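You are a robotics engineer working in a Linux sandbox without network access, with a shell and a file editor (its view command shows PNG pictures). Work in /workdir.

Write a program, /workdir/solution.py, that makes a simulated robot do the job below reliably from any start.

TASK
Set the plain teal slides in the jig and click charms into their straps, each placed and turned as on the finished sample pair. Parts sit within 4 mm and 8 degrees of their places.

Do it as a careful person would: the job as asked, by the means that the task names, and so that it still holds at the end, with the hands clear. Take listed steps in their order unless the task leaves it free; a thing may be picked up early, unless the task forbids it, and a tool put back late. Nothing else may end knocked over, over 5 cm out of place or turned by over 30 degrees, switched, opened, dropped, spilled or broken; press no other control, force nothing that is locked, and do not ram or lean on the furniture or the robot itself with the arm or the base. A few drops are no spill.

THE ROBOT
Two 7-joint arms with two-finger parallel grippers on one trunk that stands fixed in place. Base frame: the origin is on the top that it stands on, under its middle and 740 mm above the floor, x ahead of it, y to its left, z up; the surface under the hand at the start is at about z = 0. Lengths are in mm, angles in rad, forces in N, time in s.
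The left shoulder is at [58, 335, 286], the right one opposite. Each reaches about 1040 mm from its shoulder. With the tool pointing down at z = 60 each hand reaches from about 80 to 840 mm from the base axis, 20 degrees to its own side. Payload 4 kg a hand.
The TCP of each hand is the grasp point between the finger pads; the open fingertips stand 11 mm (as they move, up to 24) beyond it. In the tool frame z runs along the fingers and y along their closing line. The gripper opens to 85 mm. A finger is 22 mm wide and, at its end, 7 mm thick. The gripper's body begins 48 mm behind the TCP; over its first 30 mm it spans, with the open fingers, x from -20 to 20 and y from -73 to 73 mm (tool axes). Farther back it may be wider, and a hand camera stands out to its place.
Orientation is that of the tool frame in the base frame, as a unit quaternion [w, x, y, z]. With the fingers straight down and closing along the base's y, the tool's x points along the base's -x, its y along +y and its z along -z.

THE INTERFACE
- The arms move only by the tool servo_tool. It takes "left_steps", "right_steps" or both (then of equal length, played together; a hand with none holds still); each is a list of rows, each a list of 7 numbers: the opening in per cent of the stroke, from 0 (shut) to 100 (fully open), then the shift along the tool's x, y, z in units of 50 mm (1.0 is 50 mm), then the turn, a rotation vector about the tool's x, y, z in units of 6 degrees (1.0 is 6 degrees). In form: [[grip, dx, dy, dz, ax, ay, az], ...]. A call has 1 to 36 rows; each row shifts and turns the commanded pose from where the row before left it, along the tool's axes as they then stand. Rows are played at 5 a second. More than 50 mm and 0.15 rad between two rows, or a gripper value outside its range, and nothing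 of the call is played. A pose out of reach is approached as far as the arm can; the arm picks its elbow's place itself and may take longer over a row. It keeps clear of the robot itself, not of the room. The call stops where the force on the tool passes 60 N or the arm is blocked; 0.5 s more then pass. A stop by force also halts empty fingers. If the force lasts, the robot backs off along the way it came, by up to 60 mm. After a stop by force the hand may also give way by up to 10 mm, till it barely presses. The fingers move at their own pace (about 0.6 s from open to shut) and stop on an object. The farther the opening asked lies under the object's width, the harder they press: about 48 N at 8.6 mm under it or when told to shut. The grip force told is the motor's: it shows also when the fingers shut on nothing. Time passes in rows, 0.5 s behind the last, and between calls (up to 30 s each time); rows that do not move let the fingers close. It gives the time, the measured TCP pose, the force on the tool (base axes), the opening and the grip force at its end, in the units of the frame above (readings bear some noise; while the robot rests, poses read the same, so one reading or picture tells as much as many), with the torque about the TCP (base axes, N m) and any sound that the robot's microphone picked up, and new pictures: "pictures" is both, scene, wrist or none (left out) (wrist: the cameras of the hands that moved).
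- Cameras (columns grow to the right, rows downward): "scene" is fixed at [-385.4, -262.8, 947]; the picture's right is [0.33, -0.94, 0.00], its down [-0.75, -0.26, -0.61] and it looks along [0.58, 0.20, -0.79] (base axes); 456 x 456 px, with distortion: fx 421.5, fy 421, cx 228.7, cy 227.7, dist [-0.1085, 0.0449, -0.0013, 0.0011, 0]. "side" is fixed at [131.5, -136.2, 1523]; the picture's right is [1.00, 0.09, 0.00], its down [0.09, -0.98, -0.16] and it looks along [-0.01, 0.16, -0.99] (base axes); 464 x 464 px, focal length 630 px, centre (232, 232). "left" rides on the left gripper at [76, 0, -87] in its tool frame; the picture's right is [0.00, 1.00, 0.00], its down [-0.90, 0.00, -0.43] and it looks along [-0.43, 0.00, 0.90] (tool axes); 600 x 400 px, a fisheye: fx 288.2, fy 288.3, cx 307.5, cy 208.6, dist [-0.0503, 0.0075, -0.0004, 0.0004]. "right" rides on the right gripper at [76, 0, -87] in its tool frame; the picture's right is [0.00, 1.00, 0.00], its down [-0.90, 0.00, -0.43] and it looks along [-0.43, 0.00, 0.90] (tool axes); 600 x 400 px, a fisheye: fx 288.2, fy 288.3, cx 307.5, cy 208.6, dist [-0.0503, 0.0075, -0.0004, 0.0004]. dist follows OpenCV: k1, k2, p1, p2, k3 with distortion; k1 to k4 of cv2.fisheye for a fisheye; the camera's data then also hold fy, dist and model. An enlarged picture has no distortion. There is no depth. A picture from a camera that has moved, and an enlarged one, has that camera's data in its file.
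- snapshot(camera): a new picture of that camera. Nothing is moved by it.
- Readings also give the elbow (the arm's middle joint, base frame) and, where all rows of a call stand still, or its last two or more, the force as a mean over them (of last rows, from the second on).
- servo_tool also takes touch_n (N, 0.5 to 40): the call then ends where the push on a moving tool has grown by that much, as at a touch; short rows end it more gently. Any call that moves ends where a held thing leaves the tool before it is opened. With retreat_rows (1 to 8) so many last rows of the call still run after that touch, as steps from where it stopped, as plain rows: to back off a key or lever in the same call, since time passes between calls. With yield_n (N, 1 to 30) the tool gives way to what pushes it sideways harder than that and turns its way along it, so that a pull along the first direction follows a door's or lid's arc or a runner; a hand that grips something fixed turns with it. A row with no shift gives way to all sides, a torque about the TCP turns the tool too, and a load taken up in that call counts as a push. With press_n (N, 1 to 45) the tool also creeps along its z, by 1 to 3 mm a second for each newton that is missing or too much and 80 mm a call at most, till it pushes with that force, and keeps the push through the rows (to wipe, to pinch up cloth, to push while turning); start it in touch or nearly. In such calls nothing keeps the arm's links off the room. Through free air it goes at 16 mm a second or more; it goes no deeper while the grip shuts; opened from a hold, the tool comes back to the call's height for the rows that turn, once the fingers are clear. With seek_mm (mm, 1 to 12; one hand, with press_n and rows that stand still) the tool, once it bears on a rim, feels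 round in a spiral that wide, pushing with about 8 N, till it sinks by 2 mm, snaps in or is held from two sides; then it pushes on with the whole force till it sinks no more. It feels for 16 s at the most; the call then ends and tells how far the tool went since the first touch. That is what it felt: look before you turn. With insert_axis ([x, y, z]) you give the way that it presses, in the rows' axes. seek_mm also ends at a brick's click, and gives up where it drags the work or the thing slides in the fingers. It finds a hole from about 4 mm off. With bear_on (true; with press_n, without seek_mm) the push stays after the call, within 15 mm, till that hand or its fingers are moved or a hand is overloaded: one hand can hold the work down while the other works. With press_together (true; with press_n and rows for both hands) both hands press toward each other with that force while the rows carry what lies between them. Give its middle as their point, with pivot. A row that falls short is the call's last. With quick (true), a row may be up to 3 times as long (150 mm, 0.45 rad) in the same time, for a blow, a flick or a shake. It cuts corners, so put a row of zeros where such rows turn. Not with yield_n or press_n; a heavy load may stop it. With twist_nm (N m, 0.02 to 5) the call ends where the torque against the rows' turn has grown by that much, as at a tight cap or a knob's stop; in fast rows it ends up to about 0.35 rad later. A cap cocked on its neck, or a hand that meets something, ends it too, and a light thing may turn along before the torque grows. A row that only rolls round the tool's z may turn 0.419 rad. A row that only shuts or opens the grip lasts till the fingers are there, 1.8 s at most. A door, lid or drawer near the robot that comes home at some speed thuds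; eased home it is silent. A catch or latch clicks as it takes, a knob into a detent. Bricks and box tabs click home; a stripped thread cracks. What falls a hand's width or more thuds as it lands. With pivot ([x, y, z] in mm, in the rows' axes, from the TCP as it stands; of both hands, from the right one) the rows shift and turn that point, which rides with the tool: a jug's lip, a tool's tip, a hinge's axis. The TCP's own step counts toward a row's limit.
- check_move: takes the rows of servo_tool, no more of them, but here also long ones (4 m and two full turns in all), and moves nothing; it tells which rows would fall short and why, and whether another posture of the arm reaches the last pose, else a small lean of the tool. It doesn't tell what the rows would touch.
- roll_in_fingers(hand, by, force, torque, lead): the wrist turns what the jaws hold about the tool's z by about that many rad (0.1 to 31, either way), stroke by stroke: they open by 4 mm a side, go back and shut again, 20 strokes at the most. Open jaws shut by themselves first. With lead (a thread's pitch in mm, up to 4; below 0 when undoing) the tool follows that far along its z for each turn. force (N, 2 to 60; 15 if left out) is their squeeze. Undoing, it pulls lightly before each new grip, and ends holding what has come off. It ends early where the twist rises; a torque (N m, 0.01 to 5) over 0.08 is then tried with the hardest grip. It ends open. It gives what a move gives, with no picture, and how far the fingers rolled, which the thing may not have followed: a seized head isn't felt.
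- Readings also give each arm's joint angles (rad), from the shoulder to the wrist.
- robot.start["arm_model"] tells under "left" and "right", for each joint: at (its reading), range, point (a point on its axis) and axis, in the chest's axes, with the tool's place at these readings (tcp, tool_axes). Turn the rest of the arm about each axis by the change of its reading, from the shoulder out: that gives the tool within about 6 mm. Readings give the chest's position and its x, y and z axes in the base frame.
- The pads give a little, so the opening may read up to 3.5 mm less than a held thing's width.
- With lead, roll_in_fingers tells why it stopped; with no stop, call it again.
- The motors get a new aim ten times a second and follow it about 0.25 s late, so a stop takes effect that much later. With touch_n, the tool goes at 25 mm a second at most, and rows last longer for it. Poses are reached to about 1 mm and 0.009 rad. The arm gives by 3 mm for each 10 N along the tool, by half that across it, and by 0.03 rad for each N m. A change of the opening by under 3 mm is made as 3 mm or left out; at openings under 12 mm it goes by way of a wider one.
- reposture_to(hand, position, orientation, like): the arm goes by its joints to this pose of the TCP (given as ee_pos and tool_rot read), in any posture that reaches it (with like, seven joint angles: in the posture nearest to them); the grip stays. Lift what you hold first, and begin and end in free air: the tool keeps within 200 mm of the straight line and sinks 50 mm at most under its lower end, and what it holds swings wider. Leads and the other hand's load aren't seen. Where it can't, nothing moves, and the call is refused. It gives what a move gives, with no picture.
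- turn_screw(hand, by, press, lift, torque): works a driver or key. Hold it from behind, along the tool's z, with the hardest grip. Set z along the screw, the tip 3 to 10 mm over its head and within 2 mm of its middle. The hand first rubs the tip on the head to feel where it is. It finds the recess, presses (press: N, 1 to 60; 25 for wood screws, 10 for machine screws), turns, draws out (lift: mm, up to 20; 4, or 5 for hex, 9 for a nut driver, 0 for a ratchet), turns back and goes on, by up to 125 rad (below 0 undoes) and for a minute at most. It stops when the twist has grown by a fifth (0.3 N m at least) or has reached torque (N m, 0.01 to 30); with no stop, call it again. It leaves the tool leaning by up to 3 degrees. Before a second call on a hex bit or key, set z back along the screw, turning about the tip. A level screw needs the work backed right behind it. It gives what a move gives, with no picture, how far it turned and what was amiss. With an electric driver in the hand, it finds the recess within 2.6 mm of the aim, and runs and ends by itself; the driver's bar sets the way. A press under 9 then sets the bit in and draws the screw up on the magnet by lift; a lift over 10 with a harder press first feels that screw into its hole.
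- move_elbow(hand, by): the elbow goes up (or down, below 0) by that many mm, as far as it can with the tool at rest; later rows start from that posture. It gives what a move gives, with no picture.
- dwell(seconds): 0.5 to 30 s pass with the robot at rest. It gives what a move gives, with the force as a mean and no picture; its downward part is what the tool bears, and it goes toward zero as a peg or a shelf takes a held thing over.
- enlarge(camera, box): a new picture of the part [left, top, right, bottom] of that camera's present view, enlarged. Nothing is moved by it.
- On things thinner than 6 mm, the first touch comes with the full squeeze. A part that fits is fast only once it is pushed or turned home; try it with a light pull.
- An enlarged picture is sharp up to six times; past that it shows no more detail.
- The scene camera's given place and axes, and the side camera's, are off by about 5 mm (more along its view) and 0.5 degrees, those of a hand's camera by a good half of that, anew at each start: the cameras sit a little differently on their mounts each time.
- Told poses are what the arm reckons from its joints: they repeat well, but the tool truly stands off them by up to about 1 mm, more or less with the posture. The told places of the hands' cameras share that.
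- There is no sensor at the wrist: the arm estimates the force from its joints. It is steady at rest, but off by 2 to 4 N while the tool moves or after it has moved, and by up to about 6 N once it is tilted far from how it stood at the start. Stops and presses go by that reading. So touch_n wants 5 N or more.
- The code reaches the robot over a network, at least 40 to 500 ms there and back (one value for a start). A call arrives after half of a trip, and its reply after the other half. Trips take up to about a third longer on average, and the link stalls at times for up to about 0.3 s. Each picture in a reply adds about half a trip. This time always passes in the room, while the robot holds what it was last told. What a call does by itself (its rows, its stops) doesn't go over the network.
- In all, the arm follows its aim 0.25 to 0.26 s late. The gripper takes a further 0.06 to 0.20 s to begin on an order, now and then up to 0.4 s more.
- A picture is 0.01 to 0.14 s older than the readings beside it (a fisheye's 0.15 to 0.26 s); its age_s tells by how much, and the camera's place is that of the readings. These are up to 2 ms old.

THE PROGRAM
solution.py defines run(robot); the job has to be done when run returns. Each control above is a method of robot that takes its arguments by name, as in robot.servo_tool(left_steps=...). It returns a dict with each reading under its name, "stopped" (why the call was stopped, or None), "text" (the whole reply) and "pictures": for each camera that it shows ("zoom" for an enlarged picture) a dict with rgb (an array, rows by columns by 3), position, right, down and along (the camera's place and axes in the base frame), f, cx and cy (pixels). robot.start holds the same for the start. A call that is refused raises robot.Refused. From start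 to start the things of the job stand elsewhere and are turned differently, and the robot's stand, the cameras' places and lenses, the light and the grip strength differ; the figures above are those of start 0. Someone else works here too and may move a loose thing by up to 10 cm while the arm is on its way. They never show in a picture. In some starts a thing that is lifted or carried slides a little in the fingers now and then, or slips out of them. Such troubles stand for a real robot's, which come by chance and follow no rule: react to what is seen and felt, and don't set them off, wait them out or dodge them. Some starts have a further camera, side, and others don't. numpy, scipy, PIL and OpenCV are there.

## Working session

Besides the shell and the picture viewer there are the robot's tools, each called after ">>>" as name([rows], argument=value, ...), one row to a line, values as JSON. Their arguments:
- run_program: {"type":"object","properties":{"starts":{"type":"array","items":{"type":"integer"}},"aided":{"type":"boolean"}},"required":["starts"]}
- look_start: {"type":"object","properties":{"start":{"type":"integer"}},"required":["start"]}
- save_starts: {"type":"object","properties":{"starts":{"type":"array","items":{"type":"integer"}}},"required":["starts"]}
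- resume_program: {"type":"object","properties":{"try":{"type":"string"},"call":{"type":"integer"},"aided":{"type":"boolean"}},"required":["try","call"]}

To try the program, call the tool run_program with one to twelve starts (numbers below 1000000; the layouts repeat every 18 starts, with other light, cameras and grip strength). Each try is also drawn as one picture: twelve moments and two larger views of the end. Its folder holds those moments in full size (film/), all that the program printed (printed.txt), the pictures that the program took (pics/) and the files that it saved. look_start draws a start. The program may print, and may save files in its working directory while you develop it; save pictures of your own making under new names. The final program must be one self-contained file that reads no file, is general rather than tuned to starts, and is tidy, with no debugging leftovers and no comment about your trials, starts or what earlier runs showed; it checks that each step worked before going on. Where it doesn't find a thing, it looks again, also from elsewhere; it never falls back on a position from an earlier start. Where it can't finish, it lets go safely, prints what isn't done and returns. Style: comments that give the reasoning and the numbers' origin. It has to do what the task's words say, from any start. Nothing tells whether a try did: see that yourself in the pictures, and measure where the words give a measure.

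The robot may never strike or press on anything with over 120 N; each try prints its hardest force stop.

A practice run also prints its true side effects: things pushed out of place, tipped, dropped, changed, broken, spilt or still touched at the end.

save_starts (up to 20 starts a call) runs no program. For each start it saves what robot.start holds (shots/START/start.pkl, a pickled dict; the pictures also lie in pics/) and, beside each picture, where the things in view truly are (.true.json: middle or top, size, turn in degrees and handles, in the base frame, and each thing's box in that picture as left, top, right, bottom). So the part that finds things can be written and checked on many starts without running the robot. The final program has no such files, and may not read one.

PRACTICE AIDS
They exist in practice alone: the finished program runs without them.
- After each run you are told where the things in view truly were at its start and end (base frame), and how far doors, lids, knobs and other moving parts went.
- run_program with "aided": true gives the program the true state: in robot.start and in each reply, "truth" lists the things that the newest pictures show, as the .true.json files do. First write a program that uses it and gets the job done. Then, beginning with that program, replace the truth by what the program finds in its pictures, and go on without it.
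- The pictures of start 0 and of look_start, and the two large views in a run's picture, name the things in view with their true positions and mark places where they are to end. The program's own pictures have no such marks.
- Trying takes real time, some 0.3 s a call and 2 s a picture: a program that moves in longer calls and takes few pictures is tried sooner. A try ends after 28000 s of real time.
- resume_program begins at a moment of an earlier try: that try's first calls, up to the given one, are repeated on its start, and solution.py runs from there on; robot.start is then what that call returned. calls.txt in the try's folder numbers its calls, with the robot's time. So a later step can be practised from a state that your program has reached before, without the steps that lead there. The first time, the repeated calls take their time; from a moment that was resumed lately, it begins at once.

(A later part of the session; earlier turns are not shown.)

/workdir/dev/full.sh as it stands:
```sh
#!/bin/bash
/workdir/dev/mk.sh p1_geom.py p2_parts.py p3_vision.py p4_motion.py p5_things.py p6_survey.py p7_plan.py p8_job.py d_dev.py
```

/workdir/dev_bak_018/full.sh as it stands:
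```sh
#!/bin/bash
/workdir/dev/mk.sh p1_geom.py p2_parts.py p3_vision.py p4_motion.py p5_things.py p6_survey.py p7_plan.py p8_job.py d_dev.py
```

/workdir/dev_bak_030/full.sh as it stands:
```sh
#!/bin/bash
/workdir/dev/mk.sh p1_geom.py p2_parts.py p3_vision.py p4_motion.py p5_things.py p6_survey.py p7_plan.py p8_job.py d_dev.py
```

```bash
cd /workdir && sed -n 1,270p dev/p8_job.py
```

```text
# ---------------------------------------------------------------------------------------------
# The job
# ---------------------------------------------------------------------------------------------

class Socket:
    """A hole in a plain slide, with the charm that the sample has there."""

    def __init__(self, slides, side, shape, place):
        self.slides, self.side, self.shape = slides, side, shape
        self.places = place @ flat_pose(0, 0, 0, np.arange(shape.symmetry) * 2 * np.pi / shape.symmetry)
        self.face = edges_of([carry(place, at_height(shape.outline, HEAD))], 1.0)
        self.name = f"the {shape.name} charm on the {Slide.FEET[side].lower()} slide"

    @property
    def goals(self):
        return self.slides[self.side].pose @ self.places

    def offset(self, pose):
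        """How far a charm is from its place here, in mm and in degrees."""
        off = inv(self.goals) @ pose
        return norm(pos(off[0])), deg(norm(rotvec(rot(off))).min())

    def distance_to(self, points, far):
        """Once filled it counts as a solid, which goes wherever its slide goes."""
        if self.side not in self.slides:
            return np.full(len(points), float(far))
        return Charm(self.shape, self.goals[0]).distance_to(points, far)


class Job:
    ATTEMPTS = 6
    PROUD = 1.2     # a peg drops into the strap until the head is this far above it
    LEVEL = (3, 3, 0.01), (1e-4, 1e-4, 0.02)    # how far a thing that stands flat may be off

    def __init__(self, robot):
        self.link, self.room = Link(robot), Room()
        self.hands = [Hand(self.link, self.room, name) for name in ("left", "right")]
        self.survey, self.planner = Survey(self.room, self.hands), Planner(self.room, self.hands)
        self.jig = self.rack = None
        self.slides, self.samples, self.seated = {}, {}, set()      # by side
        self.charms, self.sockets = [], []      # those that are still loose, and still open
        self.filled = {side: [] for side in Slide.FEET}
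        self.subject = None     # the thing that is being handled
        self.last_seen = None   # where a thing was that has to be looked for again

    # ---- knowing where things are

    def look_round(self):
        survey = self.survey
        for hand in self.hands:
            hand.park()
        for hand in self.hands:
            hand.calibrate()
        ahead = np.array([330.0, 0, 0])
        survey.scan(ahead, 400, 480)
        self.jig = survey.find("jig", survey.jig_at, ahead)
        middle = pos(self.jig.pose)
        while len(self.slides) + len(self.samples) < 4:
            self.find_slide(middle)
        for sample in self.samples.values():
            self.room.add(Solid(sample.pose, (-118, -69, 0), (118, 69, MAT)))
        with suppress(Trouble):     # the job can be done without these two
            self.rack = survey.find("rack", survey.rack_at, middle)
        with suppress(Trouble):
            survey.find("sign", survey.sign_at, pos(self.samples[-1].pose))
        for side, sample in self.samples.items():
            self.sockets += [Socket(self.slides, side, *item) for item in survey.read_sample(sample)]
        # Wide shapes go in first, while the fingers have room on the strap.
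        self.sockets.sort(key=lambda socket: list(SHAPES).index(socket.shape.name))
        for shape in SHAPES.values():
            with suppress(Trouble):
                self.find_charms(shape, middle)
        if self.rack:
            for hole in carry(self.rack.pose, Rack.HOLES[self.rack.taken]):
                if self.room.distance(hole[None] + MIDDLE, (self.rack,)) > 0:
                    self.room.add(Rod(hole, hole + (HEAD + 1) * EZ, 15))    # a charm for other work

    def find_slide(self, near):
        slide = self.survey.find("slide", self.survey.slide_at, near)
        if slide.finished and slide.side not in self.samples:
            self.samples[slide.side] = slide
        else:
            self.slides[slide.side], slide.riders = slide, self.filled[slide.side]
            self.find_tilt(self.survey.views[-1], slide)
        note("slide", slide.side, slide.finished, pos(slide.pose), deg(yaw_of(slide.pose)), slide.pose[:3, 2] * 57.3)

    def find_tilt(self, view, slide):
        """Fits a slide anew, now with its charms.  After a slip it may lean on the jig or on its fellow."""
        fits = search_flat(slide.edges, view, pos(slide.pose) + Slide.LIP * EZ, pos(slide.pose)[2])
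        level = next((pose for pose, _ in fits if abs(yaw_of(inv(pose) @ slide.pose)) < rad(12)), slide.pose)
        slide.pose, strap = level, carry(level, HOLES).mean(0)
        sight = (view.eye - strap) / (view.eye - strap)[2]
        most, best = self.refit(view, slide, self.LEVEL), slide.pose
        if self.room.distance(carry(level, slide.skin), (slide, *slide.riders, *self.hands)).min() > 8:
            return
        for tilt in sorted(grid((0, -8, 8, -18, 18), (0, -6, 6, -14, 14), [0]), key=norm):
            if most > 0.7 and norm(tilt) > 11:      # the right pose shows 0.75 to 0.9 of its edges
                break
            R = rot(level) @ from_rotvec(rad(tilt))
            pose = pose_of(R, strap - R @ HOLES.mean(0))
            slide.pose = moved(pose, sight * (pos(level)[2] - carry(pose, slide.skin)[:, 2].min()))
            if (share := self.refit(view, slide, (6, 0.1))) > most + 0.03 and slide.leaning:
                most, best = share, slide.pose
        slide.pose = best

    def loose(self, shape):
        return [charm for charm in self.charms if charm.shape is shape]

    def find_charms(self, shape, near):
        """Finds as many of a shape as the open holes ask for."""
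        while len(self.loose(shape)) < sum(socket.shape is shape for socket in self.sockets):
            self.charms.append(self.survey.find(shape.name, partial(self.survey.charm_at, shape), near))

    def forget(self, thing):
        """A thing that slipped, toppled or was moved has to be found anew."""
        self.last_seen, self.subject = pos(thing.pose) * (1, 1, 0), None
        for known in (self.room.solids, self.survey.bases, self.charms):
            if thing in known:
                known.remove(thing)
        if isinstance(thing, Slide):
            del self.slides[thing.side]
            self.seated.discard(thing.side)

    def look_again(self):
        """Looks round where the lost thing was, farther than the 100 mm that it may have been moved."""
        near = pos(self.jig.pose) if self.last_seen is None else self.last_seen
        self.last_seen = None
        self.survey.start_afresh()
        with suppress(Trouble):
            self.survey.scan(near, 170, 380)
        return near

    def refit(self, view, thing, doubt, edges=None):
        """Corrects a thing's pose by one picture; returns the share of its edges seen, or else 0."""
        # Charms and holes have crisp edges; the rounded ones of the larger things are less sure.
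        crisp = isinstance(thing, Charm) or edges is not None
        reaches = (3, 2, 1.2, 0.7, 0.6) if crisp else (6, 4, 2.5, 1.5, 1.5)
        without = (thing,) if crisp else (thing, *thing.riders)

        def visible(_, pose):
            e = thing.edges(view, pose) if edges is None else edges
            points = carry(pose, e[:, :3])
            sight = points[:, None] + unit(view.eye - points)[:, None] * np.arange(1.5, 90, 2.5)[:, None]
            return e[view.shows(points) & (self.room.distance(sight, without, 5.0).min(1) > 0.4)]

        if len(visible(view, thing.pose)) < 20:     # hidden: what was known has to do
            note("refit", thing, "hidden")
            return 0.5
        pose, share = thing.pose, 0.0
        for aside in [(0, 0), *circle(2.8, n=6)]:   # a fit may lock on to the wrong edges
            start = moved(thing.pose, rot(view.pose)[:, :2] @ aside)
            fit = fit_pose(visible, [view], start, reaches, doubt, thing.pose)
            if fit[1] > share + 0.03:
                pose, share = fit
            if share > 0.8:
                break
        # One picture tells distance poorly, to about 1.5 mm: trust only what goes beyond that.
        if isinstance(thing, Charm):
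            ray = unit(pos(pose) - view.eye)
            pose = moved(pose, -ray * np.clip(0.7 * ray @ (pos(pose) - pos(thing.pose)), -1.5, 1.5))
        note("refit", thing, pos(pose) - pos(thing.pose), deg(rotvec(rot(pose) @ rot(thing.pose).T)), round(share, 2), len(visible(view, pose)), np.array(aside))
        keep(view, visible(view, pose), pose)
        if share <= 0.5:    # no more than chance gives
            return 0.0
        thing.pose = pose
        return share

    def confirm(self, hand, thing):
        """Makes sure that a charm or a slide is where it is thought to be, and how exactly."""
        if isinstance(thing, Charm):
            there = self.refit(hand.look(carry(thing.pose, MIDDLE[None])[0], 24), thing, (2, 0.3))
        else:
            there = self.refit(hand.look(carry(thing.pose, HOLES).mean(0), 70), thing, (4, 0.05))
        if not there:
            raise Trouble(f"the {thing.name} is not where it was")
        if hand.load is thing:
            hand.grasp = inv(hand.pose) @ thing.pose

    # ---- handling

    def take(self, hold, thing):
        hand, self.subject = hold.hand, thing
        hand.width = hold.width
        note("take", thing, hand.name, round(hold.score, 2), "lean", deg(np.arccos(-0.99999 * (thing.pose @ hold.pose)[2, 2])).round(), "width", round(hold.width, 1))
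        self.survey.make_way(hand)
        hand.set_opening(hold.width + SPARE)
        hand.travel(thing.pose @ hold.pose @ shift(0, 0, -thing.STANDOFF))
        self.confirm(hand, thing)
        goal = thing.pose @ hold.pose
        hand.go_straight(goal @ shift(0, 0, -thing.STANDOFF / 2))
        if (short := hand.feel_to(goal)) > 2.5:
            raise Trouble(f"the fingers met something {short:.1f} mm short of the {thing.name}")
        for opening in thing.SQUEEZES:
            hand.set_opening(opening)
            if hand.read("gripper_force") > 15:
                break
        note("shut", short, hand.gap, hand.read("gripper_force"))
        if not (hand.holding and hold.width - hold.give < hand.gap < hold.width + 3.5):
            raise Trouble(f"the fingers shut to {hand.gap:.1f} mm on the {thing.name}")
        hand.load, hand.grasp = thing, inv(hand.pose) @ thing.pose

    def pick_up(self, hold, thing):
        """Takes a thing and lifts it; returns where it was."""
        self.take(hold, thing)
        place = thing.pose
        hold.hand.go_straight(moved(hold.hand.pose, LIFT * EZ), step=10)
        return place

    def release(self, hand):
        back = shift(0, 0, -hand.load.STANDOFF)
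        hand.let_go()
        hand.go_straight(hand.pose @ back, step=12)

    def set_down(self, hand):
        """Lays what a hand holds on another free part of the table, in easy reach of both arms."""
        thing = hand.load
        attitude = turn(EZ, yaw_of(thing.pose)) if isinstance(thing, Slide) else rot(thing.pose)
        skin = thing.skin @ attitude.T
        spots = grid(np.arange(140, 600, 30), np.arange(-600, 601, 30), [0.0])
        room = self.room.distance(spots, (*hand.cargo, *self.hands), 200.0) - norm(skin[:, :2]).max()
        way = norm((spots - pos(thing.pose))[:, :2])
        strain = sum(np.abs(norm((spots - other.arm.shoulder)[:, :2]) - 450) for other in self.hands)
        cost = np.where((room > 20) & (way > 100), (way + strain) / 400 - np.minimum(room, 75) / 20, np.inf)
        for i in np.argsort(cost)[:12]:
            poses = pose_of(turn(EZ, np.arange(8) * np.pi / 4) @ attitude, spots[i] - skin[:, 2].min() * EZ)
            tools = moved(poses @ inv(hand.grasp), 20 * EZ)
            q, slack = hand.postures(tools)
            good = (slack > 0.1) & (hand.clearance(tools) > 12)
            if good.any():
                with suppress(NoWay):
                    hand.travel(tools[good][np.argmin(np.abs(q[good] - hand.q).sum(1))])
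                    break
        hand.feel_to(moved(hand.pose, -EZ * (carry(thing.pose, thing.skin)[:, 2].min() + 1)))
        self.release(hand)
        self.forget(thing)

    # ---- the slides

    def pocket(self, side):
        """Where a slide should be.  The arm gives as it presses, which drags the slide away from
        the robot by about 0.3 mm a charm; so it starts that much nearer."""
        return moved(self.jig.pocket(side), -0.3 * (len(HOLES) - len(self.filled[side])) * EX)

    def misfit(self, slide):
        """A slide's pose in its pocket.  One picture shows both, so the camera's errors cancel."""
        self.subject, slide.pose = slide, flat_pose(*pos(slide.pose)[:2], Jig.TOP, yaw_of(slide.pose))
        view, = self.survey.look(pos(slide.pose) + Slide.LIP * EZ, 135, 300)
        if not (self.refit(view, slide, self.LEVEL) and self.refit(view, self.jig, self.LEVEL)):
            raise Trouble(f"the {slide.name} is not to be seen in its pocket")
        self.subject = None
        off = inv(self.pocket(slide.side)) @ slide.pose
        note("misfit", slide, pos(off), deg(yaw_of(off)), "abs", pos(slide.pose), pos(self.jig.pose))
        return off

    def slide_hold(self, slide, *places):
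        """The best hold that also suits those places, or else one that only takes the slide."""
        holds = self.planner.slide_holds(slide, slide.pose, *places) or self.planner.slide_holds(slide, slide.pose)
        if not holds:
            raise Trouble(f"no hand reaches the {slide.name}")
        return holds[0]

    def move_slide(self, slide, off):
        """Lifts a slide into its pocket, by its misfit if that is known; True if it went down into it."""
        hold = self.slide_hold(slide, self.pocket(slide.side))
        hand, start = hold.hand, self.pick_up(hold, slide)
        if len(hold.places) == 1:       # the other hand has to finish this
            self.set_down(hand)
            return False
```

```bash
cd /workdir && sed -n 271,530p dev/p8_job.py
```

```text
        goal = hold.places[1] if off is None else flat_pose(*pos(start)[:2], Jig.TOP, yaw_of(start)) @ inv(off)
        hand.travel(moved(goal, LIFT * EZ) @ inv(hand.grasp))
        slide.squash = 1.0 if slide.riders else hand.gap / np.ptp(STRAP_ENDS)
        self.confirm(hand, slide)
        slide.squash = 1.0
        tool = goal @ inv(hand.grasp)
        hand.go_straight(moved(tool, 9 * EZ), step=10)
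        short = hand.feel_to(moved(tool, -3 * EZ))
        note("seat short", short)
        self.release(hand)
        slide.pose, self.subject = goal, None
        return short < 5.5      # on the rim it stands 5 mm higher

    def nudge(self, slide):
        """Shifts a slide on the pocket's floor; not being lifted, it can't be dropped."""
        hold, motion = self.slide_hold(slide), self.pocket(slide.side) @ inv(slide.pose)
        self.take(hold, slide)
        hold.hand.feel_to(motion @ hold.hand.pose)
        self.release(hold.hand)
        slide.pose, self.subject = self.pocket(slide.side), None

    def seat(self, side):
        """Sets a slide in its pocket.  That has some play, so a look has to find it in the middle."""
        down, marks = True, np.vstack([HOLES, np.zeros(3)])
        for allowed in np.linspace(2.4, 3.2, 7):    # of the job's 4 mm; a look errs by about 0.7
            while side not in self.slides:
                self.find_slide(self.look_again())
            slide, off = self.slides[side], None
            error = norm(carry(slide.pose, marks) - carry(self.pocket(side), marks)).max()
            if error < 12 and not slide.leaning:
                off = self.misfit(slide)
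                error = norm(carry(off, marks) - marks).max()
            if off is None or not down or error > 6:
                down = self.move_slide(slide, off)
            elif error > allowed:
                self.nudge(slide)
            else:
                self.seated.add(side)
                if slide not in self.survey.bases:
                    self.survey.bases.append(slide)
                return
        raise Trouble(f"the {Slide.FEET[side].lower()} slide won't sit in its pocket")

    # ---- the charms

    def insert(self, hand, base, goal):
        """Stands the held charm in a hole of a strap or of the rack."""
        charm, place, snaps = hand.load, inv(base.pose) @ goal, self.link.snaps
        hand.travel(moved(goal, LIFT * EZ) @ inv(hand.grasp))
        self.confirm(hand, charm)
        view = hand.look(pos(goal), 52)
        if not self.refit(view, base, self.LEVEL, base.RINGS):
            if base is not self.rack:
                self.seated.discard(base.side)
            raise Trouble("the hole is not where it was")
        # The peg's tip finds the hole from 1.5 mm off.  A miss is likeliest along the line of sight.
        sight = unit((pos(goal) - view.eye) * (1, 1, 0))
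        for aside in [np.zeros(3), *(turn(EZ, rad([0, 180, 60, 240, 120, 300])) @ sight * 2.4)]:
            tool = moved(base.pose @ place, aside) @ inv(hand.grasp)
            hand.go_straight(moved(tool, (PEG + 4) * EZ), step=10)
            short = hand.feel_to(tool)
            note("insert short", short, hand.read("force"), aside)
            if short < PEG - 3:
                break
            hand.go_straight(moved(hand.pose, 6 * EZ))
        else:
            raise Trouble(f"the {charm.name} missed its hole")
        self.release(hand)
        charm.snapped = self.link.snaps > snaps     # a light fit may go home at once
        charm.pose = moved(base.pose @ place, EZ * self.PROUD * (base is not self.rack))
        self.confirm(hand, charm)
        self.subject = None

    def rack_places(self):
        """Upright poses in the rack's roomiest holes."""
        if not self.rack:
            return []
        holes = carry(self.rack.pose, Rack.HOLES)
        room = self.room.distance(holes + 30 * EZ, (self.rack, *self.hands), 90.0)
        free = self.room.distance(holes + MIDDLE, (self.rack, *self.hands)) > 20
        best = [i for i in np.argsort(-room) if free[i]][:3]
        return list(pose_of(turn(EZ, np.arange(8) * np.pi / 4)[:, None], holes[best]).reshape(-1, 4, 4))

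    def in_rack(self, charm):
        return charm.pose[2, 2] > 0.95 and norm(carry(self.rack.pose, Rack.HOLES) - pos(charm.pose)).min() < 4

    def hand_over(self, charm, give, take, meeting):
        self.pick_up(give, charm)
        give.hand.travel(meeting @ inv(give.hand.grasp))
        self.take(take, charm)
        self.release(give.hand)
        give.hand.park()

    def bring(self, socket, charms):
        """Takes one of these charms to the socket, or else a step nearer to it."""
        planner, shape = self.planner, socket.shape
        targets = [(self.slides[socket.side], socket.goals), (self.rack, self.rack_places())]

        def best(options):
            return max(options, key=lambda option: option[0].score, default=None)

        for base, goals in targets:
            loose = [c for c in charms if base is not self.rack or not self.in_rack(c)]
            if option := best((hold, c) for c in loose for hold in planner.holds(c, head_grips(shape, 45), [c.pose], goals)[:1]):
                hold, charm = option
                note("plan: direct to", base)
                self.pick_up(hold, charm)
                return self.insert(hold.hand, base, hold.places[1])
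        for (base, goals), charm in product(targets, charms):
            if plan := planner.handover(charm, goals):
                note("plan: handover to", base)
                self.hand_over(charm, *plan)
                return self.insert(plan[1].hand, base, plan[1].places[0])
        if option := best((hold, c) for c in charms for hold in planner.holds(c, pinches(c), [c.pose])[:1]):
            note("plan: relocate")
            self.pick_up(*option)
            return self.set_down(option[0].hand)
        self.survey.scan(pos(charms[0].pose), 240, 450)     # bare table beside it may give the hand more room
        raise Trouble(f"the fingers find no room round the {shape.name} charm")

    def press(self, charm):
        """Pushes a charm home with shut fingertips, by steps, until it snaps."""
        level = pose_of(p=carry(charm.pose, (HEAD + EMBLEM) * EZ[None])[0])
        tools = pose_of(turn(EZ, np.arange(12) * np.pi / 6) @ DOWN, fingertip(0) * EZ)
        holds = self.planner.feasible([Hold(0, None, tool, 0, 0, [moved(level, 3 * EZ)]) for tool in tools], charm)
        if not holds:
            raise Trouble(f"no hand can press the {charm.name}")
        hold = max(holds, key=lambda hold: hold.score - min(1, hold.hand.error(level @ hold.pose) / 200))
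        hand, touch, snaps, self.subject = hold.hand, level @ hold.pose, self.link.snaps, charm
        self.survey.make_way(hand)
        hand.width = 0.0
        hand.set_opening(0)
        hand.travel(moved(touch, 12 * EZ))
        hand.feel_to(moved(touch, -3 * EZ))
        for force in (20, 28, 36, 45):      # push fits take 5 to 45 N
            if self.link.snaps <= snaps:
                hand.play(hand.aim[None], rest=5, press_n=force)
                note("press", force, (pos(hand.pose) - pos(touch)).round(1), hand.read("force"), self.link.snaps - snaps)
        # The aim has crept on below the tool, so part of the way back only takes up the slack.
        hand.play(straight(hand.aim, moved(hand.aim, 50 * EZ), 10), rest=1)
        if self.link.snaps <= snaps:
            raise Trouble(f"the {charm.name} did not click")
        self.subject = None

    def fill(self, socket):
        for _ in range(12):
            if socket.side not in self.seated:
                self.seat(socket.side)
            if self.last_seen is not None or not self.loose(socket.shape):
                with suppress(Missing) if self.loose(socket.shape) else nullcontext():
                    self.find_charms(socket.shape, self.look_again())
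            charms = self.loose(socket.shape)
            near = [charm for charm in charms if socket.offset(charm.pose)[0] < 20]
            if near:
                distance, angle = socket.offset(near[0].pose)
                note("offset", round(distance, 1), round(angle, 1))
                if distance < 3.5 and angle < 5:
                    if not near[0].snapped:
                        self.press(near[0])
                    self.charms.remove(near[0])
                    self.sockets.remove(socket)
                    self.room.solids[self.room.solids.index(near[0])] = socket
                    self.filled[socket.side].append(socket)
                    return
            self.bring(socket, near or charms)
        raise Trouble(f"{socket.name} won't sit right")

    # ---- the whole

    def recover(self):
        """After a mishap: nothing stays in the hands, and nothing is taken for known."""
        for hand in sorted(self.hands, key=lambda hand: hand.load is not None):
            for _ in range(2):
                with suppress(Trouble):
                    if hand.load and hand.holding:
                        self.set_down(hand)
            with suppress(Trouble):
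                if not hand.parked and hand.clearance(hand.pose[None])[0] < 15:
                    hand.let_go()
                    hand.go_straight(hand.pose @ shift(0, 0, -45))
            hand.load = None
        if self.subject:
            self.forget(self.subject)

    def persist(self, step, *arguments):
        for attempt in range(self.ATTEMPTS):
            self.planner.whim = 0.6 * attempt
            try:
                return step(*arguments)
            except Trouble as trouble:
                print(f"Setback: {trouble}.")
                self.recover()
                if isinstance(trouble, Missing):
                    return

    def press_again(self):
        """If a charm was heard to pop out, they are pressed in turn; True once all have snapped."""
        filled = sum(self.filled.values(), [])
        for socket in filled:
            if self.link.snaps < len(filled) and socket.side in self.seated:
                with suppress(Trouble):
                    self.press(Charm(socket.shape, socket.goals[0]))
                self.subject = None
        return self.link.snaps >= len(filled)

    def check(self, side):
        """Looks at a finished slide; returns what is wrong with it."""
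        views, faults = self.survey.look_at_strap(self.slides[side]), []
        for socket in self.filled[side]:
            goal = socket.goals[0]
            pose, share = max(search_charm(socket.shape, views, pos(goal) + MIDDLE, upright=True),
                              key=lambda fit: fit[1])
            angle = deg(wrap(yaw_of(pose) - yaw_of(goal), 2 * np.pi / socket.shape.symmetry))
            note("check", socket.shape.name, pos(pose) - pos(goal), round(angle, 1), round(share, 2))
            if share < 0.5 or abs(angle) > 8:
                faults.append(f"{socket.name} is not as on the sample")
        return faults

    def work(self):
        """Does what can be done, and returns what is left."""
        self.look_round()
        # The nearer slide goes first, so that the other one need not be carried over it.
        sides = sorted(self.slides, key=lambda side: norm(pos(self.slides[side].pose) - pos(self.jig.pose)))
        for side in sides:
            self.persist(self.seat, side)
        for socket in self.sockets * 2:     # what fails at first may succeed once other charms are gone
            if socket in self.sockets:
                note("=====", socket.name)
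                self.persist(self.fill, socket)
        self.seated.clear()     # the pegs may have shifted the slides
        for side in sides:
            self.persist(self.seat, side)
        left = [] if self.press_again() else ["a charm has popped out again"]
        left += [f"the {Slide.FEET[side].lower()} slide is not in the jig" for side in sides if side not in self.seated]
        left += [f"{socket.name} is not clicked in" for socket in self.sockets]
        return left + [fault for side in self.seated for fault in self.check(side)]


def run(robot):
    job = Job(robot)
    try:
        left = job.work()
    except Trouble as trouble:
        left = [f"the job was broken off, as {trouble}"]
    job.recover()
    for hand in job.hands:
        with suppress(Trouble):
            hand.park()
    print("Not done: " + "; ".join(left) + "." if left else "Both slides are finished.")
```

```bash
cd /workdir && cp -r dev dev_bak_031 && dev/full.sh && cat dev/sim.py | head -150 && (time timeout 550 python dev/sim.py 0 1 0.01 | tail -15)
```

```text
"""python dev/sim.py layout [seed] [slip]: the job's planning against a kinematic stand-in, with the truth for vision."""
import sys,pickle,time,os,traceback
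os.environ['OMP_NUM_THREADS']=os.environ['OPENBLAS_NUM_THREADS']='1'
for p in 'p1_geom p2_parts p3_vision p4_motion p5_things p6_survey p7_plan p8_job'.split():
    exec(compile(open(f'/workdir/dev/{p}.py').read(),f'/workdir/dev/{p}.py','exec'))
from scipy.spatial import ConvexHull
np.set_printoptions(precision=2,suppress=True,linewidth=200)
TRUTH=pickle.load(open('/workdir/data/truth.pkl','rb'))
QUIET=False
def note(*a):
    if not QUIET: print('%4d %5.0f'%(SIM.calls,SIM.clock),*[getattr(x,'name',type(x).__name__) if isinstance(x,Solid) else x for x in [round(float(y),2) if isinstance(y,float) else y for y in a]],flush=True)
def keep(*a): pass
@lru_cache(None)
def rests(name):
    sh=SHAPES[name]; P=np.vstack([sh.skin]+[at_height(sh.rim,z) for z in(0,HEAD)]); h=ConvexHull(P); com=np.r_[sh.rim.mean(0),3.9]; out=[]
    for eq,tri in zip(h.equations,h.simplices):
        n=eq[:3]; foot=com-n*(n@com+eq[3]); A=np.vstack([P[tri].T,np.ones(3)]); w=np.linalg.lstsq(A,np.r_[foot,1],rcond=None)[0]
        if w.min()>-0.02 and not any(n@m>0.995 for m,_ in out): out.append((n,-eq[3]))
    return out
def rest_pose(name,xy,rng,tilt=None,yaw=None,mid=None):
    R_=rests(name); sh=SHAPES[name]; opts=[]
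    for n,d in R_:
        R=turn(np.cross(n,-EZ)+1e-9*EX,np.arccos(np.clip(-n[2],-1,1)))
        c=rng.random()*(60 if tilt is None else 1)+(d*4 if tilt is None else abs(deg(np.arccos(np.clip(R[2,2],-1,1)))-tilt)+3*abs(d+R[2,2]*0.85-mid))
        opts.append((c,R,d))
    _,R,d=min(opts,key=lambda o:o[0])
    a=rng.uniform(0,6.28) if yaw is None or np.hypot(R[0,0],R[1,0])<0.3 else rad(yaw)-np.arctan2(R[1,0],R[0,0])
    return pose_of(turn(EZ,a)@R,(*xy,d))
class Sim:
    class Refused(Exception): pass
    def __init__(s,k,seed=0,slip=0):
        s.start=pickle.load(open(f'/workdir/shots/{k}/start.pkl','rb')); s.rng=np.random.default_rng(seed); s.slip=slip; st=s.start
        chest=pose_of(Rotation.from_matrix(np.transpose(st["chest axes"])).as_matrix(),st["chest position"])
        s.arm={h:Arm(st['arm_model'][h],chest) for h in('left','right')}
        for h in s.arm: s.arm[h].low,s.arm[h].high=np.transpose(st['arm_model'][h]['range'])
        pass; s.q={h:np.array(st[f'{h}_joint angles']) for h in s.arm}
        s.aim={h:s.tool(h) for h in s.arm}; s.gap={h:85. for h in s.arm}; s.width={h:0 for h in s.arm}; s.clock=0; s.calls=0; s.t={}
        T=TRUTH[k]; by=lambda w:[t for t in T if w in t['name']]
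        J=(np.array(by('charm rack')[0]['centre'])-(5,-205,7)) if by('charm rack') else np.array(by('finished left')[0]['centre'])-(265,53,38) if by('finished left') else np.array(by('sample sign')[0]['centre'])-(274,-220,46)
        s.J=J; P=pose_of(p=J); s.things={'jig':[Jig(P)],'rack':[Rack(P@shift(5,-205,0))],'sign':[Sign(P@flat_pose(270,-220,0,0))],'slide':[]}
        s.things['rack'][0].taken=norm(Rack.HOLES[:,None,:2]-[(50,25),(100,-25)]).min(1)<1
        for side,w in((1,'left'),(-1,'right')):
            t=by(f'plain teal {w}')[0]; a=Slide(flat_pose(*t['centre'][:2],0,rad(t['yaw']+90)),side); pass
            b=Slide(P@shift(265,53*side,0),side); b.finished=True; s.things['slide']+=[a,b]
        for n in SHAPES:
            s.things[n]=[]
            for t in by(n):
                for i in range(200):
                    p=rest_pose(n,t['centre'][:2],s.rng,t['tilt'] if i<100 else None,t['yaw'] if seed==0 and i==0 else None,t['centre'][2])
                    if t['tilt']<8 and t['centre'][2]>12: p=moved(p,EZ*(14-p[2,3]))
                    if t['tilt']<8 or min(b.distance_to(carry(p,SHAPES[n].skin)).min() for b in(s.things['jig'][0],s.things['rack'][0]))>-1.5: break
                s.things[n].append(Charm(SHAPES[n],p))
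        s.start.update(s.reply())
    def tool(s,h): return s.arm[h].forward(s.q[h][None])[0][0]
    def reply(s,text='',stopped=None):
        s.calls+=1; r=dict(text=text,stopped=stopped,clock=s.clock)
        if s.clock>4000: raise RuntimeError('time')
        for h in s.arm:
            T=s.tool(h); r.update({f'{h}_ee_pos':pos(T),f'{h}_tool_rot':np.roll(Rotation.from_matrix(rot(T)).as_quat(),1),f'{h}_joint angles':s.q[h].copy(),f'{h}_finger_gap':s.gap[h],f'{h}_force':np.zeros(3),f'{h}_gripper_force':48*(s.width[h]>0)})
        return r
    def spend(s,what,t): s.clock+=t; s.t[what]=s.t.get(what,0)+t
    def snapshot(s,camera): return dict(pictures=pickle.load(open('/workdir/shots/%d/start.pkl'%K,'rb'))['pictures'],text='')
    def check_move(s,**k): s.spend('check',.3); return s.reply()
    def servo_tool(s,touch_n=None,press_n=None,**k):
        (h,rows),=[(n[:-6],np.array(v)) for n,v in k.items() if n.endswith('_steps')]; a=s.arm[h]; s.spend('servo',.8)
        assert len(rows)<=36 and norm(rows[:,1:4]).max()<=1.0001 and rad(6)*norm(rows[:,4:]).max()<=0.1501,rows
        hand=next(x for x in JOB.hands if x.name==h)
        for r in rows:
            s.aim[h]=s.aim[h]@pose_of(from_rotvec(rad(6)*r[4:]),50*r[1:4]); q=s.q[h]
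            for _ in range(3): q=np.clip(a.settle(q[None],s.aim[h][None],2)[0][0],a.low,a.high)
            s.spend('servo',max(.2,np.abs(q-s.q[h]).max()/1.0)); s.q[h]=q
            if r[0]*.85>s.width[h]+1: s.width[h]=0
            s.gap[h]=max(r[0]*.85,s.width[h])
            if hand.load and s.width[h] and norm(r[1:4])>.3 and s.rng.random()<s.slip:
                hand.load.drop=pos(s.aim[h]).copy(); s.width[h]=0; s.gap[h]=r[0]*.85; s.aim[h]=s.tool(h); note('SLIP')
                return s.reply(stopped=f'stopped in row 3 ({h} hand): the held thing left the tool')
        if norm(pos(s.tool(h))-pos(s.aim[h]))>3: s.aim[h]=s.tool(h); note('SIM: fell short',h,s.q[h])
        return s.reply('heard: snap' if press_n and press_n>25 else '')
    def move_elbow(s,hand,by):
        a,q,T=s.arm[hand],s.q[hand],s.tool(hand)[None]; z=lambda q:a.joints(q[None])[0,1,2]; z0=z(q)
        for _ in range(300):
            _,ax,pt=a.forward(q[None]); Jm=np.concatenate([np.cross(ax,pos(T)[:,None]-pt)/300,ax],2)[0]; n=np.linalg.svd(Jm.T)[2][-1]*.03
            c=[a.settle((q+sg*n)[None],T,2)[0][0] for sg in(1,-1)]; c=max(c,key=lambda c:z(c)*np.sign(by))
            if (z(c)-z(q))*np.sign(by)<0.01 or abs(z(c)-z0)>abs(by) or np.minimum(c-a.low,a.high-c).min()<0.02: break
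            q=c
        s.spend('elbow',1+np.abs(q-s.q[hand]).max()/.4); s.q[hand]=q; return s.reply()
    def reposture_to(s,hand,position,orientation,like):
        T=pose_of(Rotation.from_quat(np.roll(orientation,-1)).as_matrix(),position); q=s.arm[hand].settle(np.array([like]),T[None],8)[0][0]
        s.spend('reposture',1+np.abs(q-s.q[hand]).max()/.33); s.q[hand]=q; s.aim[hand]=T; return s.reply()
# ---- truth for vision
class Blind:
    def __init__(s,eye,point,radius): s.eye,s.point,s.radius=eye,point,radius
    def hsv(s,P):
        ok=(norm(P-s.point)<s.radius)&~((P[...,1]<SIM.J[1]-440)&(P[...,0]>SIM.J[0]-130)); return 0*ok,0*ok,1.*ok
Hand.look=lambda self,point,radius:(SIM.spend('look',.4),Blind(pos(self.pose@self.mount),point,radius))[1]
Hand.calibrate=lambda self:True
def _find(self,name,confirm,near):
    c=[t for t in SIM.things[name] if t not in self.room.solids]
    if not c: raise Missing(name)
    t=min(c,key=lambda t:norm(pos(t.pose)-near))
    if name in SHAPES: self.look(pos(t.pose),32,225,2)
    else:
        r=max(140,norm(np.array(CUES[name].size))/2+25); self.look(pos(t.pose),r,2.2*r)
    if name in('jig','rack'): self.bases.append(t)
    return self.room.add(t)
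Survey.find=_find
def _read(self,sample):
    self.look_at_strap(sample); names={1:'flower fish heart star',-1:'fish heart star flower'}[sample.side].split()
    for n,h in zip(names,HOLES): self.room.add(Charm(SHAPES[n],sample.pose@flat_pose(*(h+MAT*EZ),-np.pi/2)))
    return [(SHAPES[n],flat_pose(*h,-np.pi/2)) for n,h in zip(names,HOLES)]
Survey.read_sample=_read
Job.refit=lambda self,*a,**k:True
Job.find_tilt=lambda *a:None
Job.check=lambda self,side:(self.survey.look_at_strap(self.slides[side]),[])[1]
def fit_pose(edges,views,pose,*a,**k): return pose,1.0
_take=Job.take
def take(self,hold,thing,*a,**k):
    so=hold.hand.set_opening
    def set_opening(o):
        if o<hold.width-1: SIM.width[hold.hand.name]=hold.width if thing in self.charms else 48
        so(o)
    hold.hand.set_opening=set_opening
    try: return _take(self,hold,thing,*a,**k)
    finally: del hold.hand.set_opening
Job.take=take
_forget=Job.forget
def forget(self,thing):
    held=thing in self.charms; _forget(self,thing); T=thing.pose
    if held and (hasattr(thing,'drop') or T[2,3]<40):
        for i in range(100):
            p=rest_pose(thing.shape.name,T[:2,3]+SIM.rng.normal(size=2)*(3+i/2+10*hasattr(thing,'drop')),SIM.rng); sk=carry(p,thing.skin)
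            if self.room.distance(sk,self.hands).min()>0: break
            if hasattr(thing,'drop') and self.room.distance(sk,(*self.hands,self.rack)).min()>0 and self.rack.distance_to(sk).max()<0.1: p=moved(p,14*EZ); break
        thing.pose=p
    elif not held and T[2,3]>12: thing.pose=flat_pose(*T[:2,3],0,yaw_of(T))
    thing.__dict__.pop('drop',0)
Job.forget=forget
_init=Job.__init__
def init(self,robot):
    global JOB; JOB=self; _init(self,robot)
Job.__init__=init
_leg=Hand.leg
def leg(self,goal):
    r=_leg(self,goal)
    if r is None:
        posture=self.arm.posture(goal[None],self.q[4]/2)[0][0]
        SIM.fails=getattr(SIM,'fails',0)+1
        print('NOWAY',self.name,'q',self.q,'to',posture,pos(self.aim).round(),pos(goal).round(),'clear',self.clearance(np.array([self.aim,goal])),self.arm_clearance(np.array([self.q,posture])))
        for path in islice(self.routes(goal,posture),8):
            qs=self.arm.follow(self.q,path); n=len(self.foresee(path)); why='limit'
 321   612 shut 0.0 21.78 48.0
NOWAY left q [ 1.5   0.55  0.15  1.29  0.13  1.02 -1.44] to [ 1.3   0.9  -0.    0.97  0.    1.27 -0.29] [ 217. -263.  270.] [ 226. -278.  146.] clear [16. 16.] [10.54 16.  ]
     1 9 256 [ 1.47  0.59  0.11  1.26  0.13  1.04 -1.32] ((np.float64(-2.0), 'Hand', array([ 547., -329.,  628.])), array([-2.17]))
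     1 10 256 [ 1.47  0.59  0.11  1.26  0.13  1.04 -1.32] ((np.float64(-2.0), 'Hand', array([ 547., -329.,  628.])), array([-2.08]))
 336   636 plan: direct to right slide
 336   636 take fish charm left -0.05 lean 5.0 width 14.2
 342   645 shut 0.0 14.2 48.0
 348   659 insert short 0.0 [0. 0. 0.] [0. 0. 0.]
 350   662 offset 1.2 0.0
 355   671 press 20 [ 0. -0. -3.] [0. 0. 0.] 0
 356   673 press 28 [ 0. -0. -3.] [0. 0. 0.] 1
 360   680 misfit right slide [-1.2  0.   0. ] 0.0 abs [308.  -8.   9.] [310.  45.   0.]
 362   682 misfit left slide [-1.2  0.   0. ] 0.0 abs [308.  98.   9.] [310.  45.   0.]
Both slides are finished.
#### layout 0 seed 1: clock 698 calls 372 cpu 69 {'check': 29, 'servo': 611, 'elbow': 25, 'look': 33}
real	1m10.305s
user	1m7.805s
sys	0m2.504s
```

>>> run_program(starts=[27,29,31,36,38,39,40,41,42,44,46,48], aided=true)

```text
start 27: the program ran to its end; ended at 786 s after 460 calls; force stops 0; side effects: none; picture: runs/031_start27/film.png
truly, at the start (base frame, mm): plain teal left-foot slide middle [273.0, 443.0, 30.0], turned -65.0 degrees; plain teal right-foot slide middle [271.0, 238.0, 30.0], turned 83.0 degrees; star charm middle [118.0, 15.0, 9.0], turned 138.0 degrees; heart charm middle [362.0, -85.0, 6.0], turned -71.0 degrees; fish charm middle [107.0, -223.0, 7.0], turned -178.0 degrees; flower charm middle [349.0, -275.0, 9.0], turned -176.0 degrees; flower charm middle [242.0, -299.0, 9.0], turned 18.0 degrees; star charm middle [498.0, -120.0, 9.0], turned 107.0 degrees; heart charm middle [216.0, -90.0, 8.0], turned 159.0 degrees; fish charm middle [150.0, -114.0, 7.0], turned 176.0 degrees; cloud charm middle [415.0, -186.0, 15.0], turned -150.0 degrees; sample sign middle [584.0, -175.0, 46.0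], turned -90.0 degrees; finished left-foot sample middle [575.0, 98.0, 38.0], turned -90.0 degrees; leaf charm middle [365.0, -135.0, 15.0], turned -75.0 degrees; finished right-foot sample middle [575.0, -8.0, 38.0], turned -90.0 degrees; charm rack middle [315.0, -160.0, 7.0], turned -90.0 degrees
truly, at the end (base frame, mm): plain teal left-foot slide middle [309.0, 99.0, 39.0], turned -91.0 degrees; plain teal right-foot slide middle [311.0, -7.0, 39.0], turned -89.0 degrees; star charm middle [360.0, -21.0, 70.0], turned 55.0 degrees; heart charm middle [359.0, 83.0, 70.0], turned -91.0 degrees; fish charm middle [324.0, 114.0, 70.0], turned -89.0 degrees; flower charm middle [323.0, 84.0, 70.0], turned -152.0 degrees; flower charm middle [361.0, 8.0, 70.0], turned 31.0 degrees; star charm middle [359.0, 113.0, 70.0], turned 124.0 degrees; heart charm middle [324.0, 8.0, 70.0], turned -90.0 degrees; fish charm middle [325.0, -22.0, 70.0], turned -90.0 degrees
-0.6 -0.3] [-1.2  0.1 -0.6] 0.82 114 [0 0]
 385   671 refit left slide [-0.3  2.6  0. ] [-0.  -0.   0.1] 0.95 20 [0 0]
 387   674 insert short 1.34 [-1.4  2.1  5.2] [0. 0. 0.]
 390   678 refit fish charm [ 0.5 -0.   0.3] [-0.1 -0.2 -0.4] 0.98 149 [0 0]
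 390   678 offset 1.6 0.5
 395   685 press 20 [ 0.2 -0.1 -0.8] [-4.  -4.8 20.3] 0
 396   687   > servo_tool None ['heard: snap']
 396   687 press 28 [ 0.3 -0.2 -1.8] [-5.5 -7.5 28. ] 1
 397   689 ===== the fish charm on the right slide
 397   689 plan: handover to right slide
 397   689 take fish charm left 0.89 lean 0.0 width 6.0
 403   701 refit fish charm [ 0.1 -0.2 -0.5] [-0.3  1.2  0.7] 0.89 93 [0 0]
 406   706 shut 1.08 5.9 42.7
 409   715 take fish charm right 1.95 lean 45.0 width 14.2
 413   720 refit fish charm [ 1.1 -0.4  0.2] [-0.5 -1.2 -1.4] 0.97 149 [0 0]
 416   726 shut 1.44 14.1 43.7
 426   744 refit fish charm [-0.1 -0.1 -0.2] [ 0.7 -0.1 -1.1] 0.92 110 [0 0]
 427   744 refit right slide [0.7 1.  0. ] [-0.   0.   0.1] 1.0 26 [0 0]
 429   748 insert short 1.24 [-0.4  1.6  3.8] [0. 0. 0.]
 432   751 refit fish charm [ 0.1 -0.3  0.2] [ 0.1 -0.2 -1.1] 0.93 150 [0 0]
 432   751 offset 1.4 1.1
 437   758 press 20 [ 0.9  0.6 -1.1] [-1.2 -1.3 20.7] 0
 438   760   > servo_tool None ['heard: snap']
 438   760 press 28 [ 0.7  0.5 -1.9] [-3.9 -3.5 29.7] 1
 443   767 inspect right [310.1  -5.6  37. ] 135
 443   767 refit right slide [-0.1 -1.6  0. ] [ 0.   0.  -0.8] 0.91 469 [0 0]
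 443   767 refit Jig [ 0.9 -0.2  0. ] [-0.   0.  -0.3] 0.91 395 [0 0]
 443   767 misfit right slide [ 0.4  0.6 -0. ] 0.45 abs [310.   -7.2   9. ] [310.6  45.2   0. ]
 443   767     truth plain teal right-foot slide [311.0, -7.0, 39.0] -89.0 0
 446   770 inspect right [308.3  99.8  37. ] 135
 446   770 refit left slide [ 0.8 -0.5  0. ] [ 0.  -0.  -0.8] 0.89 468 [0 0]
 446   770 refit Jig [0.  0.2 0. ] [ 0.  -0.   0.1] 0.81 375 [0 0]
 446   770 misfit left slide [-0.8  0.9 -0. ] -1.13 abs [309.1  99.3   9. ] [310.6  45.4   0. ]
 446   770     truth plain teal left-foot slide [309.0, 99.0, 39.0] -91.0 0
 452   775 check heart [-0.   0.6  0.3] 0.3 0.99
 452   775 check flower [-0.1  0.3  0.3] 0.4 0.96
 452   775 check star [-0.2  0.3  0.4] -0.2 0.97
 452   775 check fish [-0.3  0.1  0.3] 0.2 0.97
 458   781 check heart [0.6 0.5 1.5] -0.3 0.85
 458   781 check flower [0.5 0.6 1.6] -0.5 0.87
 458   781 check star [0.5 1.  1.4] 0.9 0.85
 458   781 check fish [0.5 0.8 1.4] -0.9 0.92
Both slides are finished.
 460   786 real 1783 cpu 176

start 29: the program ran to its end; ended at 1252 s after 633 calls; force stops 0; side effects: none; picture: runs/031_start29/film.png
truly, at the start (base frame, mm): plain teal left-foot slide middle [322.0, 338.0, 30.0], turned -68.0 degrees; plain teal right-foot slide middle [367.0, 161.0, 30.0], turned -90.0 degrees; star charm middle [444.0, -125.0, 8.0], turned 104.0 degrees; heart charm middle [101.0, -108.0, 8.0], turned 116.0 degrees; fish charm middle [483.0, -342.0, 7.0], turned -40.0 degrees; flower charm middle [472.0, -198.0, 9.0], turned 55.0 degrees; flower charm middle [393.0, -363.0, 9.0], turned -66.0 degrees; star charm middle [201.0, -323.0, 8.0], turned 92.0 degrees; heart charm middle [276.0, -184.0, 13.0], turned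 3.0 degrees; fish charm middle [127.0, -48.0, 7.0], turned -87.0 degrees; finished left-foot sample middle [575.0, -2.0, 38.0], turned -90.0 degrees; sandal strap middle [485.0, -620.0, 35.0], turned -95.0 degrees; sample sign middle [584.0, -275.0, 46.0], turned -90.0 degrees; finished right-foot sample middle [575.0, -108.0, 38.0], turned -90.0 degrees; cloud charm middle [415.0, -286.0, 15.0], turned -150.0 degrees; left-foot massage sole middle [315.0, -545.0, 15.0], turned -92.0 degrees
truly, at the end (base frame, mm): plain teal left-foot slide middle [310.0, -4.0, 39.0], turned -90.0 degrees; plain teal right-foot slide middle [310.0, -106.0, 39.0], turned -89.0 degrees; star charm middle [360.0, -121.0, 70.0], turned 127.0 degrees; heart charm middle [324.0, -92.0, 70.0], turned -89.0 degrees; fish charm middle [325.0, -121.0, 70.0], turned -90.0 degrees; flower charm middle [360.0, -91.0, 70.0], turned 90.0 degrees; flower charm middle [325.0, -18.0, 70.0], turned -31.0 degrees; star charm middle [360.0, 11.0, 70.0], turned 127.0 degrees; heart charm middle [360.0, -18.0, 70.0], turned -89.0 degrees; fish charm middle [325.0, 12.0, 70.0], turned -89.0 degrees
ft slide
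 552  1105 take fish charm left 0.92 lean 0.0 width 6.0
 557  1114 refit fish charm [ 0.2 -0.7 -0.3] [-0.6 -0.2  0. ] 0.97 177 [0 0]
 560  1120 shut 0.52 6.0 45.9
 564  1132 take fish charm right 1.91 lean 45.0 width 14.2
 568  1141 refit fish charm [ 0.2 -0.5  0.3] [ 0.1  0.2 -0.1] 0.98 157 [0 0]
 571  1147 shut 0.36 13.6 47.2
 582  1174 refit fish charm [-0.7  0.3 -0.4] [-0.5  0.8 -3. ] 0.88 119 [0 0]
 583  1174 refit left slide [-0.2  1.  -0. ] [-0. -0.  0.] 1.0 26 [0 0]
 585  1178 insert short 1.56 [-2.1  0.3  4.8] [0. 0. 0.]
 588  1182 refit fish charm [0.4 0.5 0.1] [ 0.2 -0.1 -0. ] 0.99 148 [0 0]
 588  1182 offset 1.4 0.2
 593  1190 press 20 [ 0.6  0.3 -1.5] [-3.3 -4.1 21.1] 0
 594  1192   > servo_tool None ['heard: snap']
 594  1192 press 28 [ 0.3  0.2 -2.1] [-3.9 -7.9 29.8] 1
 600  1202 inspect right [ 310.  -106.2   37. ] 135
 600  1202 refit right slide [-1.5 -0.6 -0. ] [ 0.  -0.  -0.2] 0.94 470 [0 0]
 600  1202 refit Jig [-1.3 -0.2  0. ] [ 0. -0.  0.] 0.97 336 [0 0]
 600  1202 misfit right slide [0.8 1.  0. ] 0.83 abs [ 308.5 -106.7    9. ] [308.3 -54.7  -0. ]
 600  1202     truth plain teal right-foot slide [310.0, -106.0, 39.0] -89.0 0
 603  1205 inspect right [310.4  -2.6  37. ] 135
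 603  1205 refit left slide [ 0.3  1.1 -0. ] [ 0. -0. -1.] 0.95 470 [0 0]
 603  1205 refit Jig [ 0.5 -0.8 -0. ] [ 0.  -0.   0.1] 0.93 351 [0 0]
 603  1205 misfit left slide [ 2.8  0.9 -0. ] -1.73 abs [310.7  -1.5   9. ] [308.9 -55.5  -0. ]
 603  1205     truth plain teal left-foot slide [312.0, -1.0, 39.0] -92.0 0
 603  1205 take left slide right -0.07 lean 0.0 width 70
 608  1213 refit left slide [ 2.6 -0.  -1.1] [-0.1 -0.3 -0.1] 0.93 385 [0 0]
 612  1222 shut 1.01 67.2 48.0
 619  1233 inspect right [307.8  -2.5  37. ] 135
 619  1233 refit left slide [ 0.9 -0.9 -0. ] [-0.   0.   0.1] 0.95 470 [0 0]
 619  1233 refit Jig [ 0.1  0.4 -0. ] [ 0. -0. -0.] 0.91 354 [0 0]
 619  1233 misfit left slide [ 0.8 -1.4 -0. ] 0.06 abs [308.8  -3.4   9. ] [309. -55.  -0.]
 619  1233     truth plain teal left-foot slide [310.0, -4.0, 39.0] -90.0 0
 625  1239 check heart [ 0.1 -0.3  0.5] 1.9 0.96
 625  1239 check flower [0.  0.  0.4] -0.9 0.98
 625  1239 check star [ 0.  -0.6  0.6] 1.3 0.97
 625  1239 check fish [ 0.1 -0.6  0.7] 0.8 0.97
 631  1246 check heart [0.4 0.2 1.5] 0.3 0.63
 631  1246 check flower [0.1 0.3 1.2] -0.5 0.67
 631  1246 check star [0.1 0.1 0.8] 0.4 0.7
 631  1246 check fish [-0.1  0.4  0.7] 0.2 0.7
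Both slides are finished.
 633  1252 real 2432 cpu 236

start 31: the program ran to its end; ended at 1290 s after 615 calls; force stops 0; side effects: none; picture: runs/031_start31/film.png
truly, at the start (base frame, mm): plain teal left-foot slide middle [242.0, 385.0, 30.0], turned 92.0 degrees; plain teal right-foot slide middle [222.0, 214.0, 30.0], turned -90.0 degrees; star charm middle [61.0, -241.0, 9.0], turned -117.0 degrees; heart charm middle [285.0, -139.0, 8.0], turned -147.0 degrees; fish charm middle [234.0, -335.0, 7.0], turned -34.0 degrees; flower charm middle [437.0, -197.0, 9.0], turned -132.0 degrees; flower charm middle [101.0, 54.0, 9.0], turned 19.0 degrees; star charm middle [318.0, -289.0, 9.0], turned 93.0 degrees; heart charm middle [58.0, -90.0, 8.0], turned 74.0 degrees; fish charm middle [51.0, -167.0, 7.0], turned 61.0 degrees; finished left-foot sample middle [525.0, 48.0, 38.0], turned -90.0 degrees; finished right-foot sample middle [525.0, -58.0, 38.0], turned -90.0 degrees; sample sign middle [534.0, -225.0, 46.0], turned -90.0 degrees; cloud charm middle [365.0, -236.0, 15.0], turned -150.0 degrees; leaf charm middle [315.0, -185.0, 15.0], turned -75.0 degrees; charm rack middle [265.0, -210.0, 7.0], turned -90.0 degrees
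truly, at the end (base frame, mm): plain teal left-foot slide middle [261.0, 48.0, 39.0], turned -90.0 degrees; plain teal right-foot slide middle [261.0, -57.0, 39.0], turned -90.0 degrees; star charm middle [312.0, -72.0, 70.0], turned -89.0 degrees; heart charm middle [311.0, 34.0, 70.0], turned -90.0 degrees; fish charm middle [275.0, -72.0, 70.0], turned -90.0 degrees; flower charm middle [275.0, 34.0, 70.0], turned -90.0 degrees; flower charm middle [311.0, -43.0, 70.0], turned 150.0 degrees; star charm middle [311.0, 63.0, 70.0], turned 126.0 degrees; heart charm middle [274.0, -43.0, 70.0], turned -91.0 degrees; fish charm middle [276.0, 64.0, 70.0], turned -91.0 degrees
 slide
 533  1133 plan: handover to right slide
 533  1133 take fish charm left 0.9 lean 0.0 width 6.0
 540  1150 refit fish charm [-0.6  0.1 -0.5] [-0.4 -1.3  0.1] 0.94 160 [0 0]
 543  1156 shut 0.37 5.9 39.2
 546  1162 take fish charm right 1.72 lean 45.0 width 14.2
 551  1171 refit fish charm [-0.3  0.2  0.5] [-0.5  0.1 -0.7] 0.95 150 [0 0]
 554  1178 shut 0.48 13.9 41.4
 564  1202 refit fish charm [ 0.7 -0.6 -0.2] [-0.6 -0.4 -4.4] 0.97 109 [0 0]
 565  1202 refit right slide [-0.2 -0.  -0. ] [ 0.  0. -0.] 1.0 26 [0 0]
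 567  1208 insert short 1.62 [0.7 0.8 3.7] [0. 0. 0.]
 570  1211 refit fish charm [-0.4  0.9  0. ] [ 1.8 -0.2 -0.3] 0.97 149 [0 0]
 570  1211 offset 1.6 1.8
 575  1220   > servo_tool None ['heard: snap']
 575  1220 press 20 [-0.1  0.1 -2.3] [-0.1 -4.  21.6] 1
 581  1229 inspect right [262.  -57.6  37. ] 135
 581  1229 refit right slide [ 0.5  1.2 -0. ] [ 0.  -0.  -0.6] 0.91 470 [0 0]
 581  1229 refit Jig [ 0.2  1.  -0. ] [-0.  -0.  -0.1] 0.96 363 [0 0]
 581  1229 misfit right slide [2.9 0.1 0. ] -1.68 abs [262.5 -56.4   9. ] [260.3  -3.4  -0. ]
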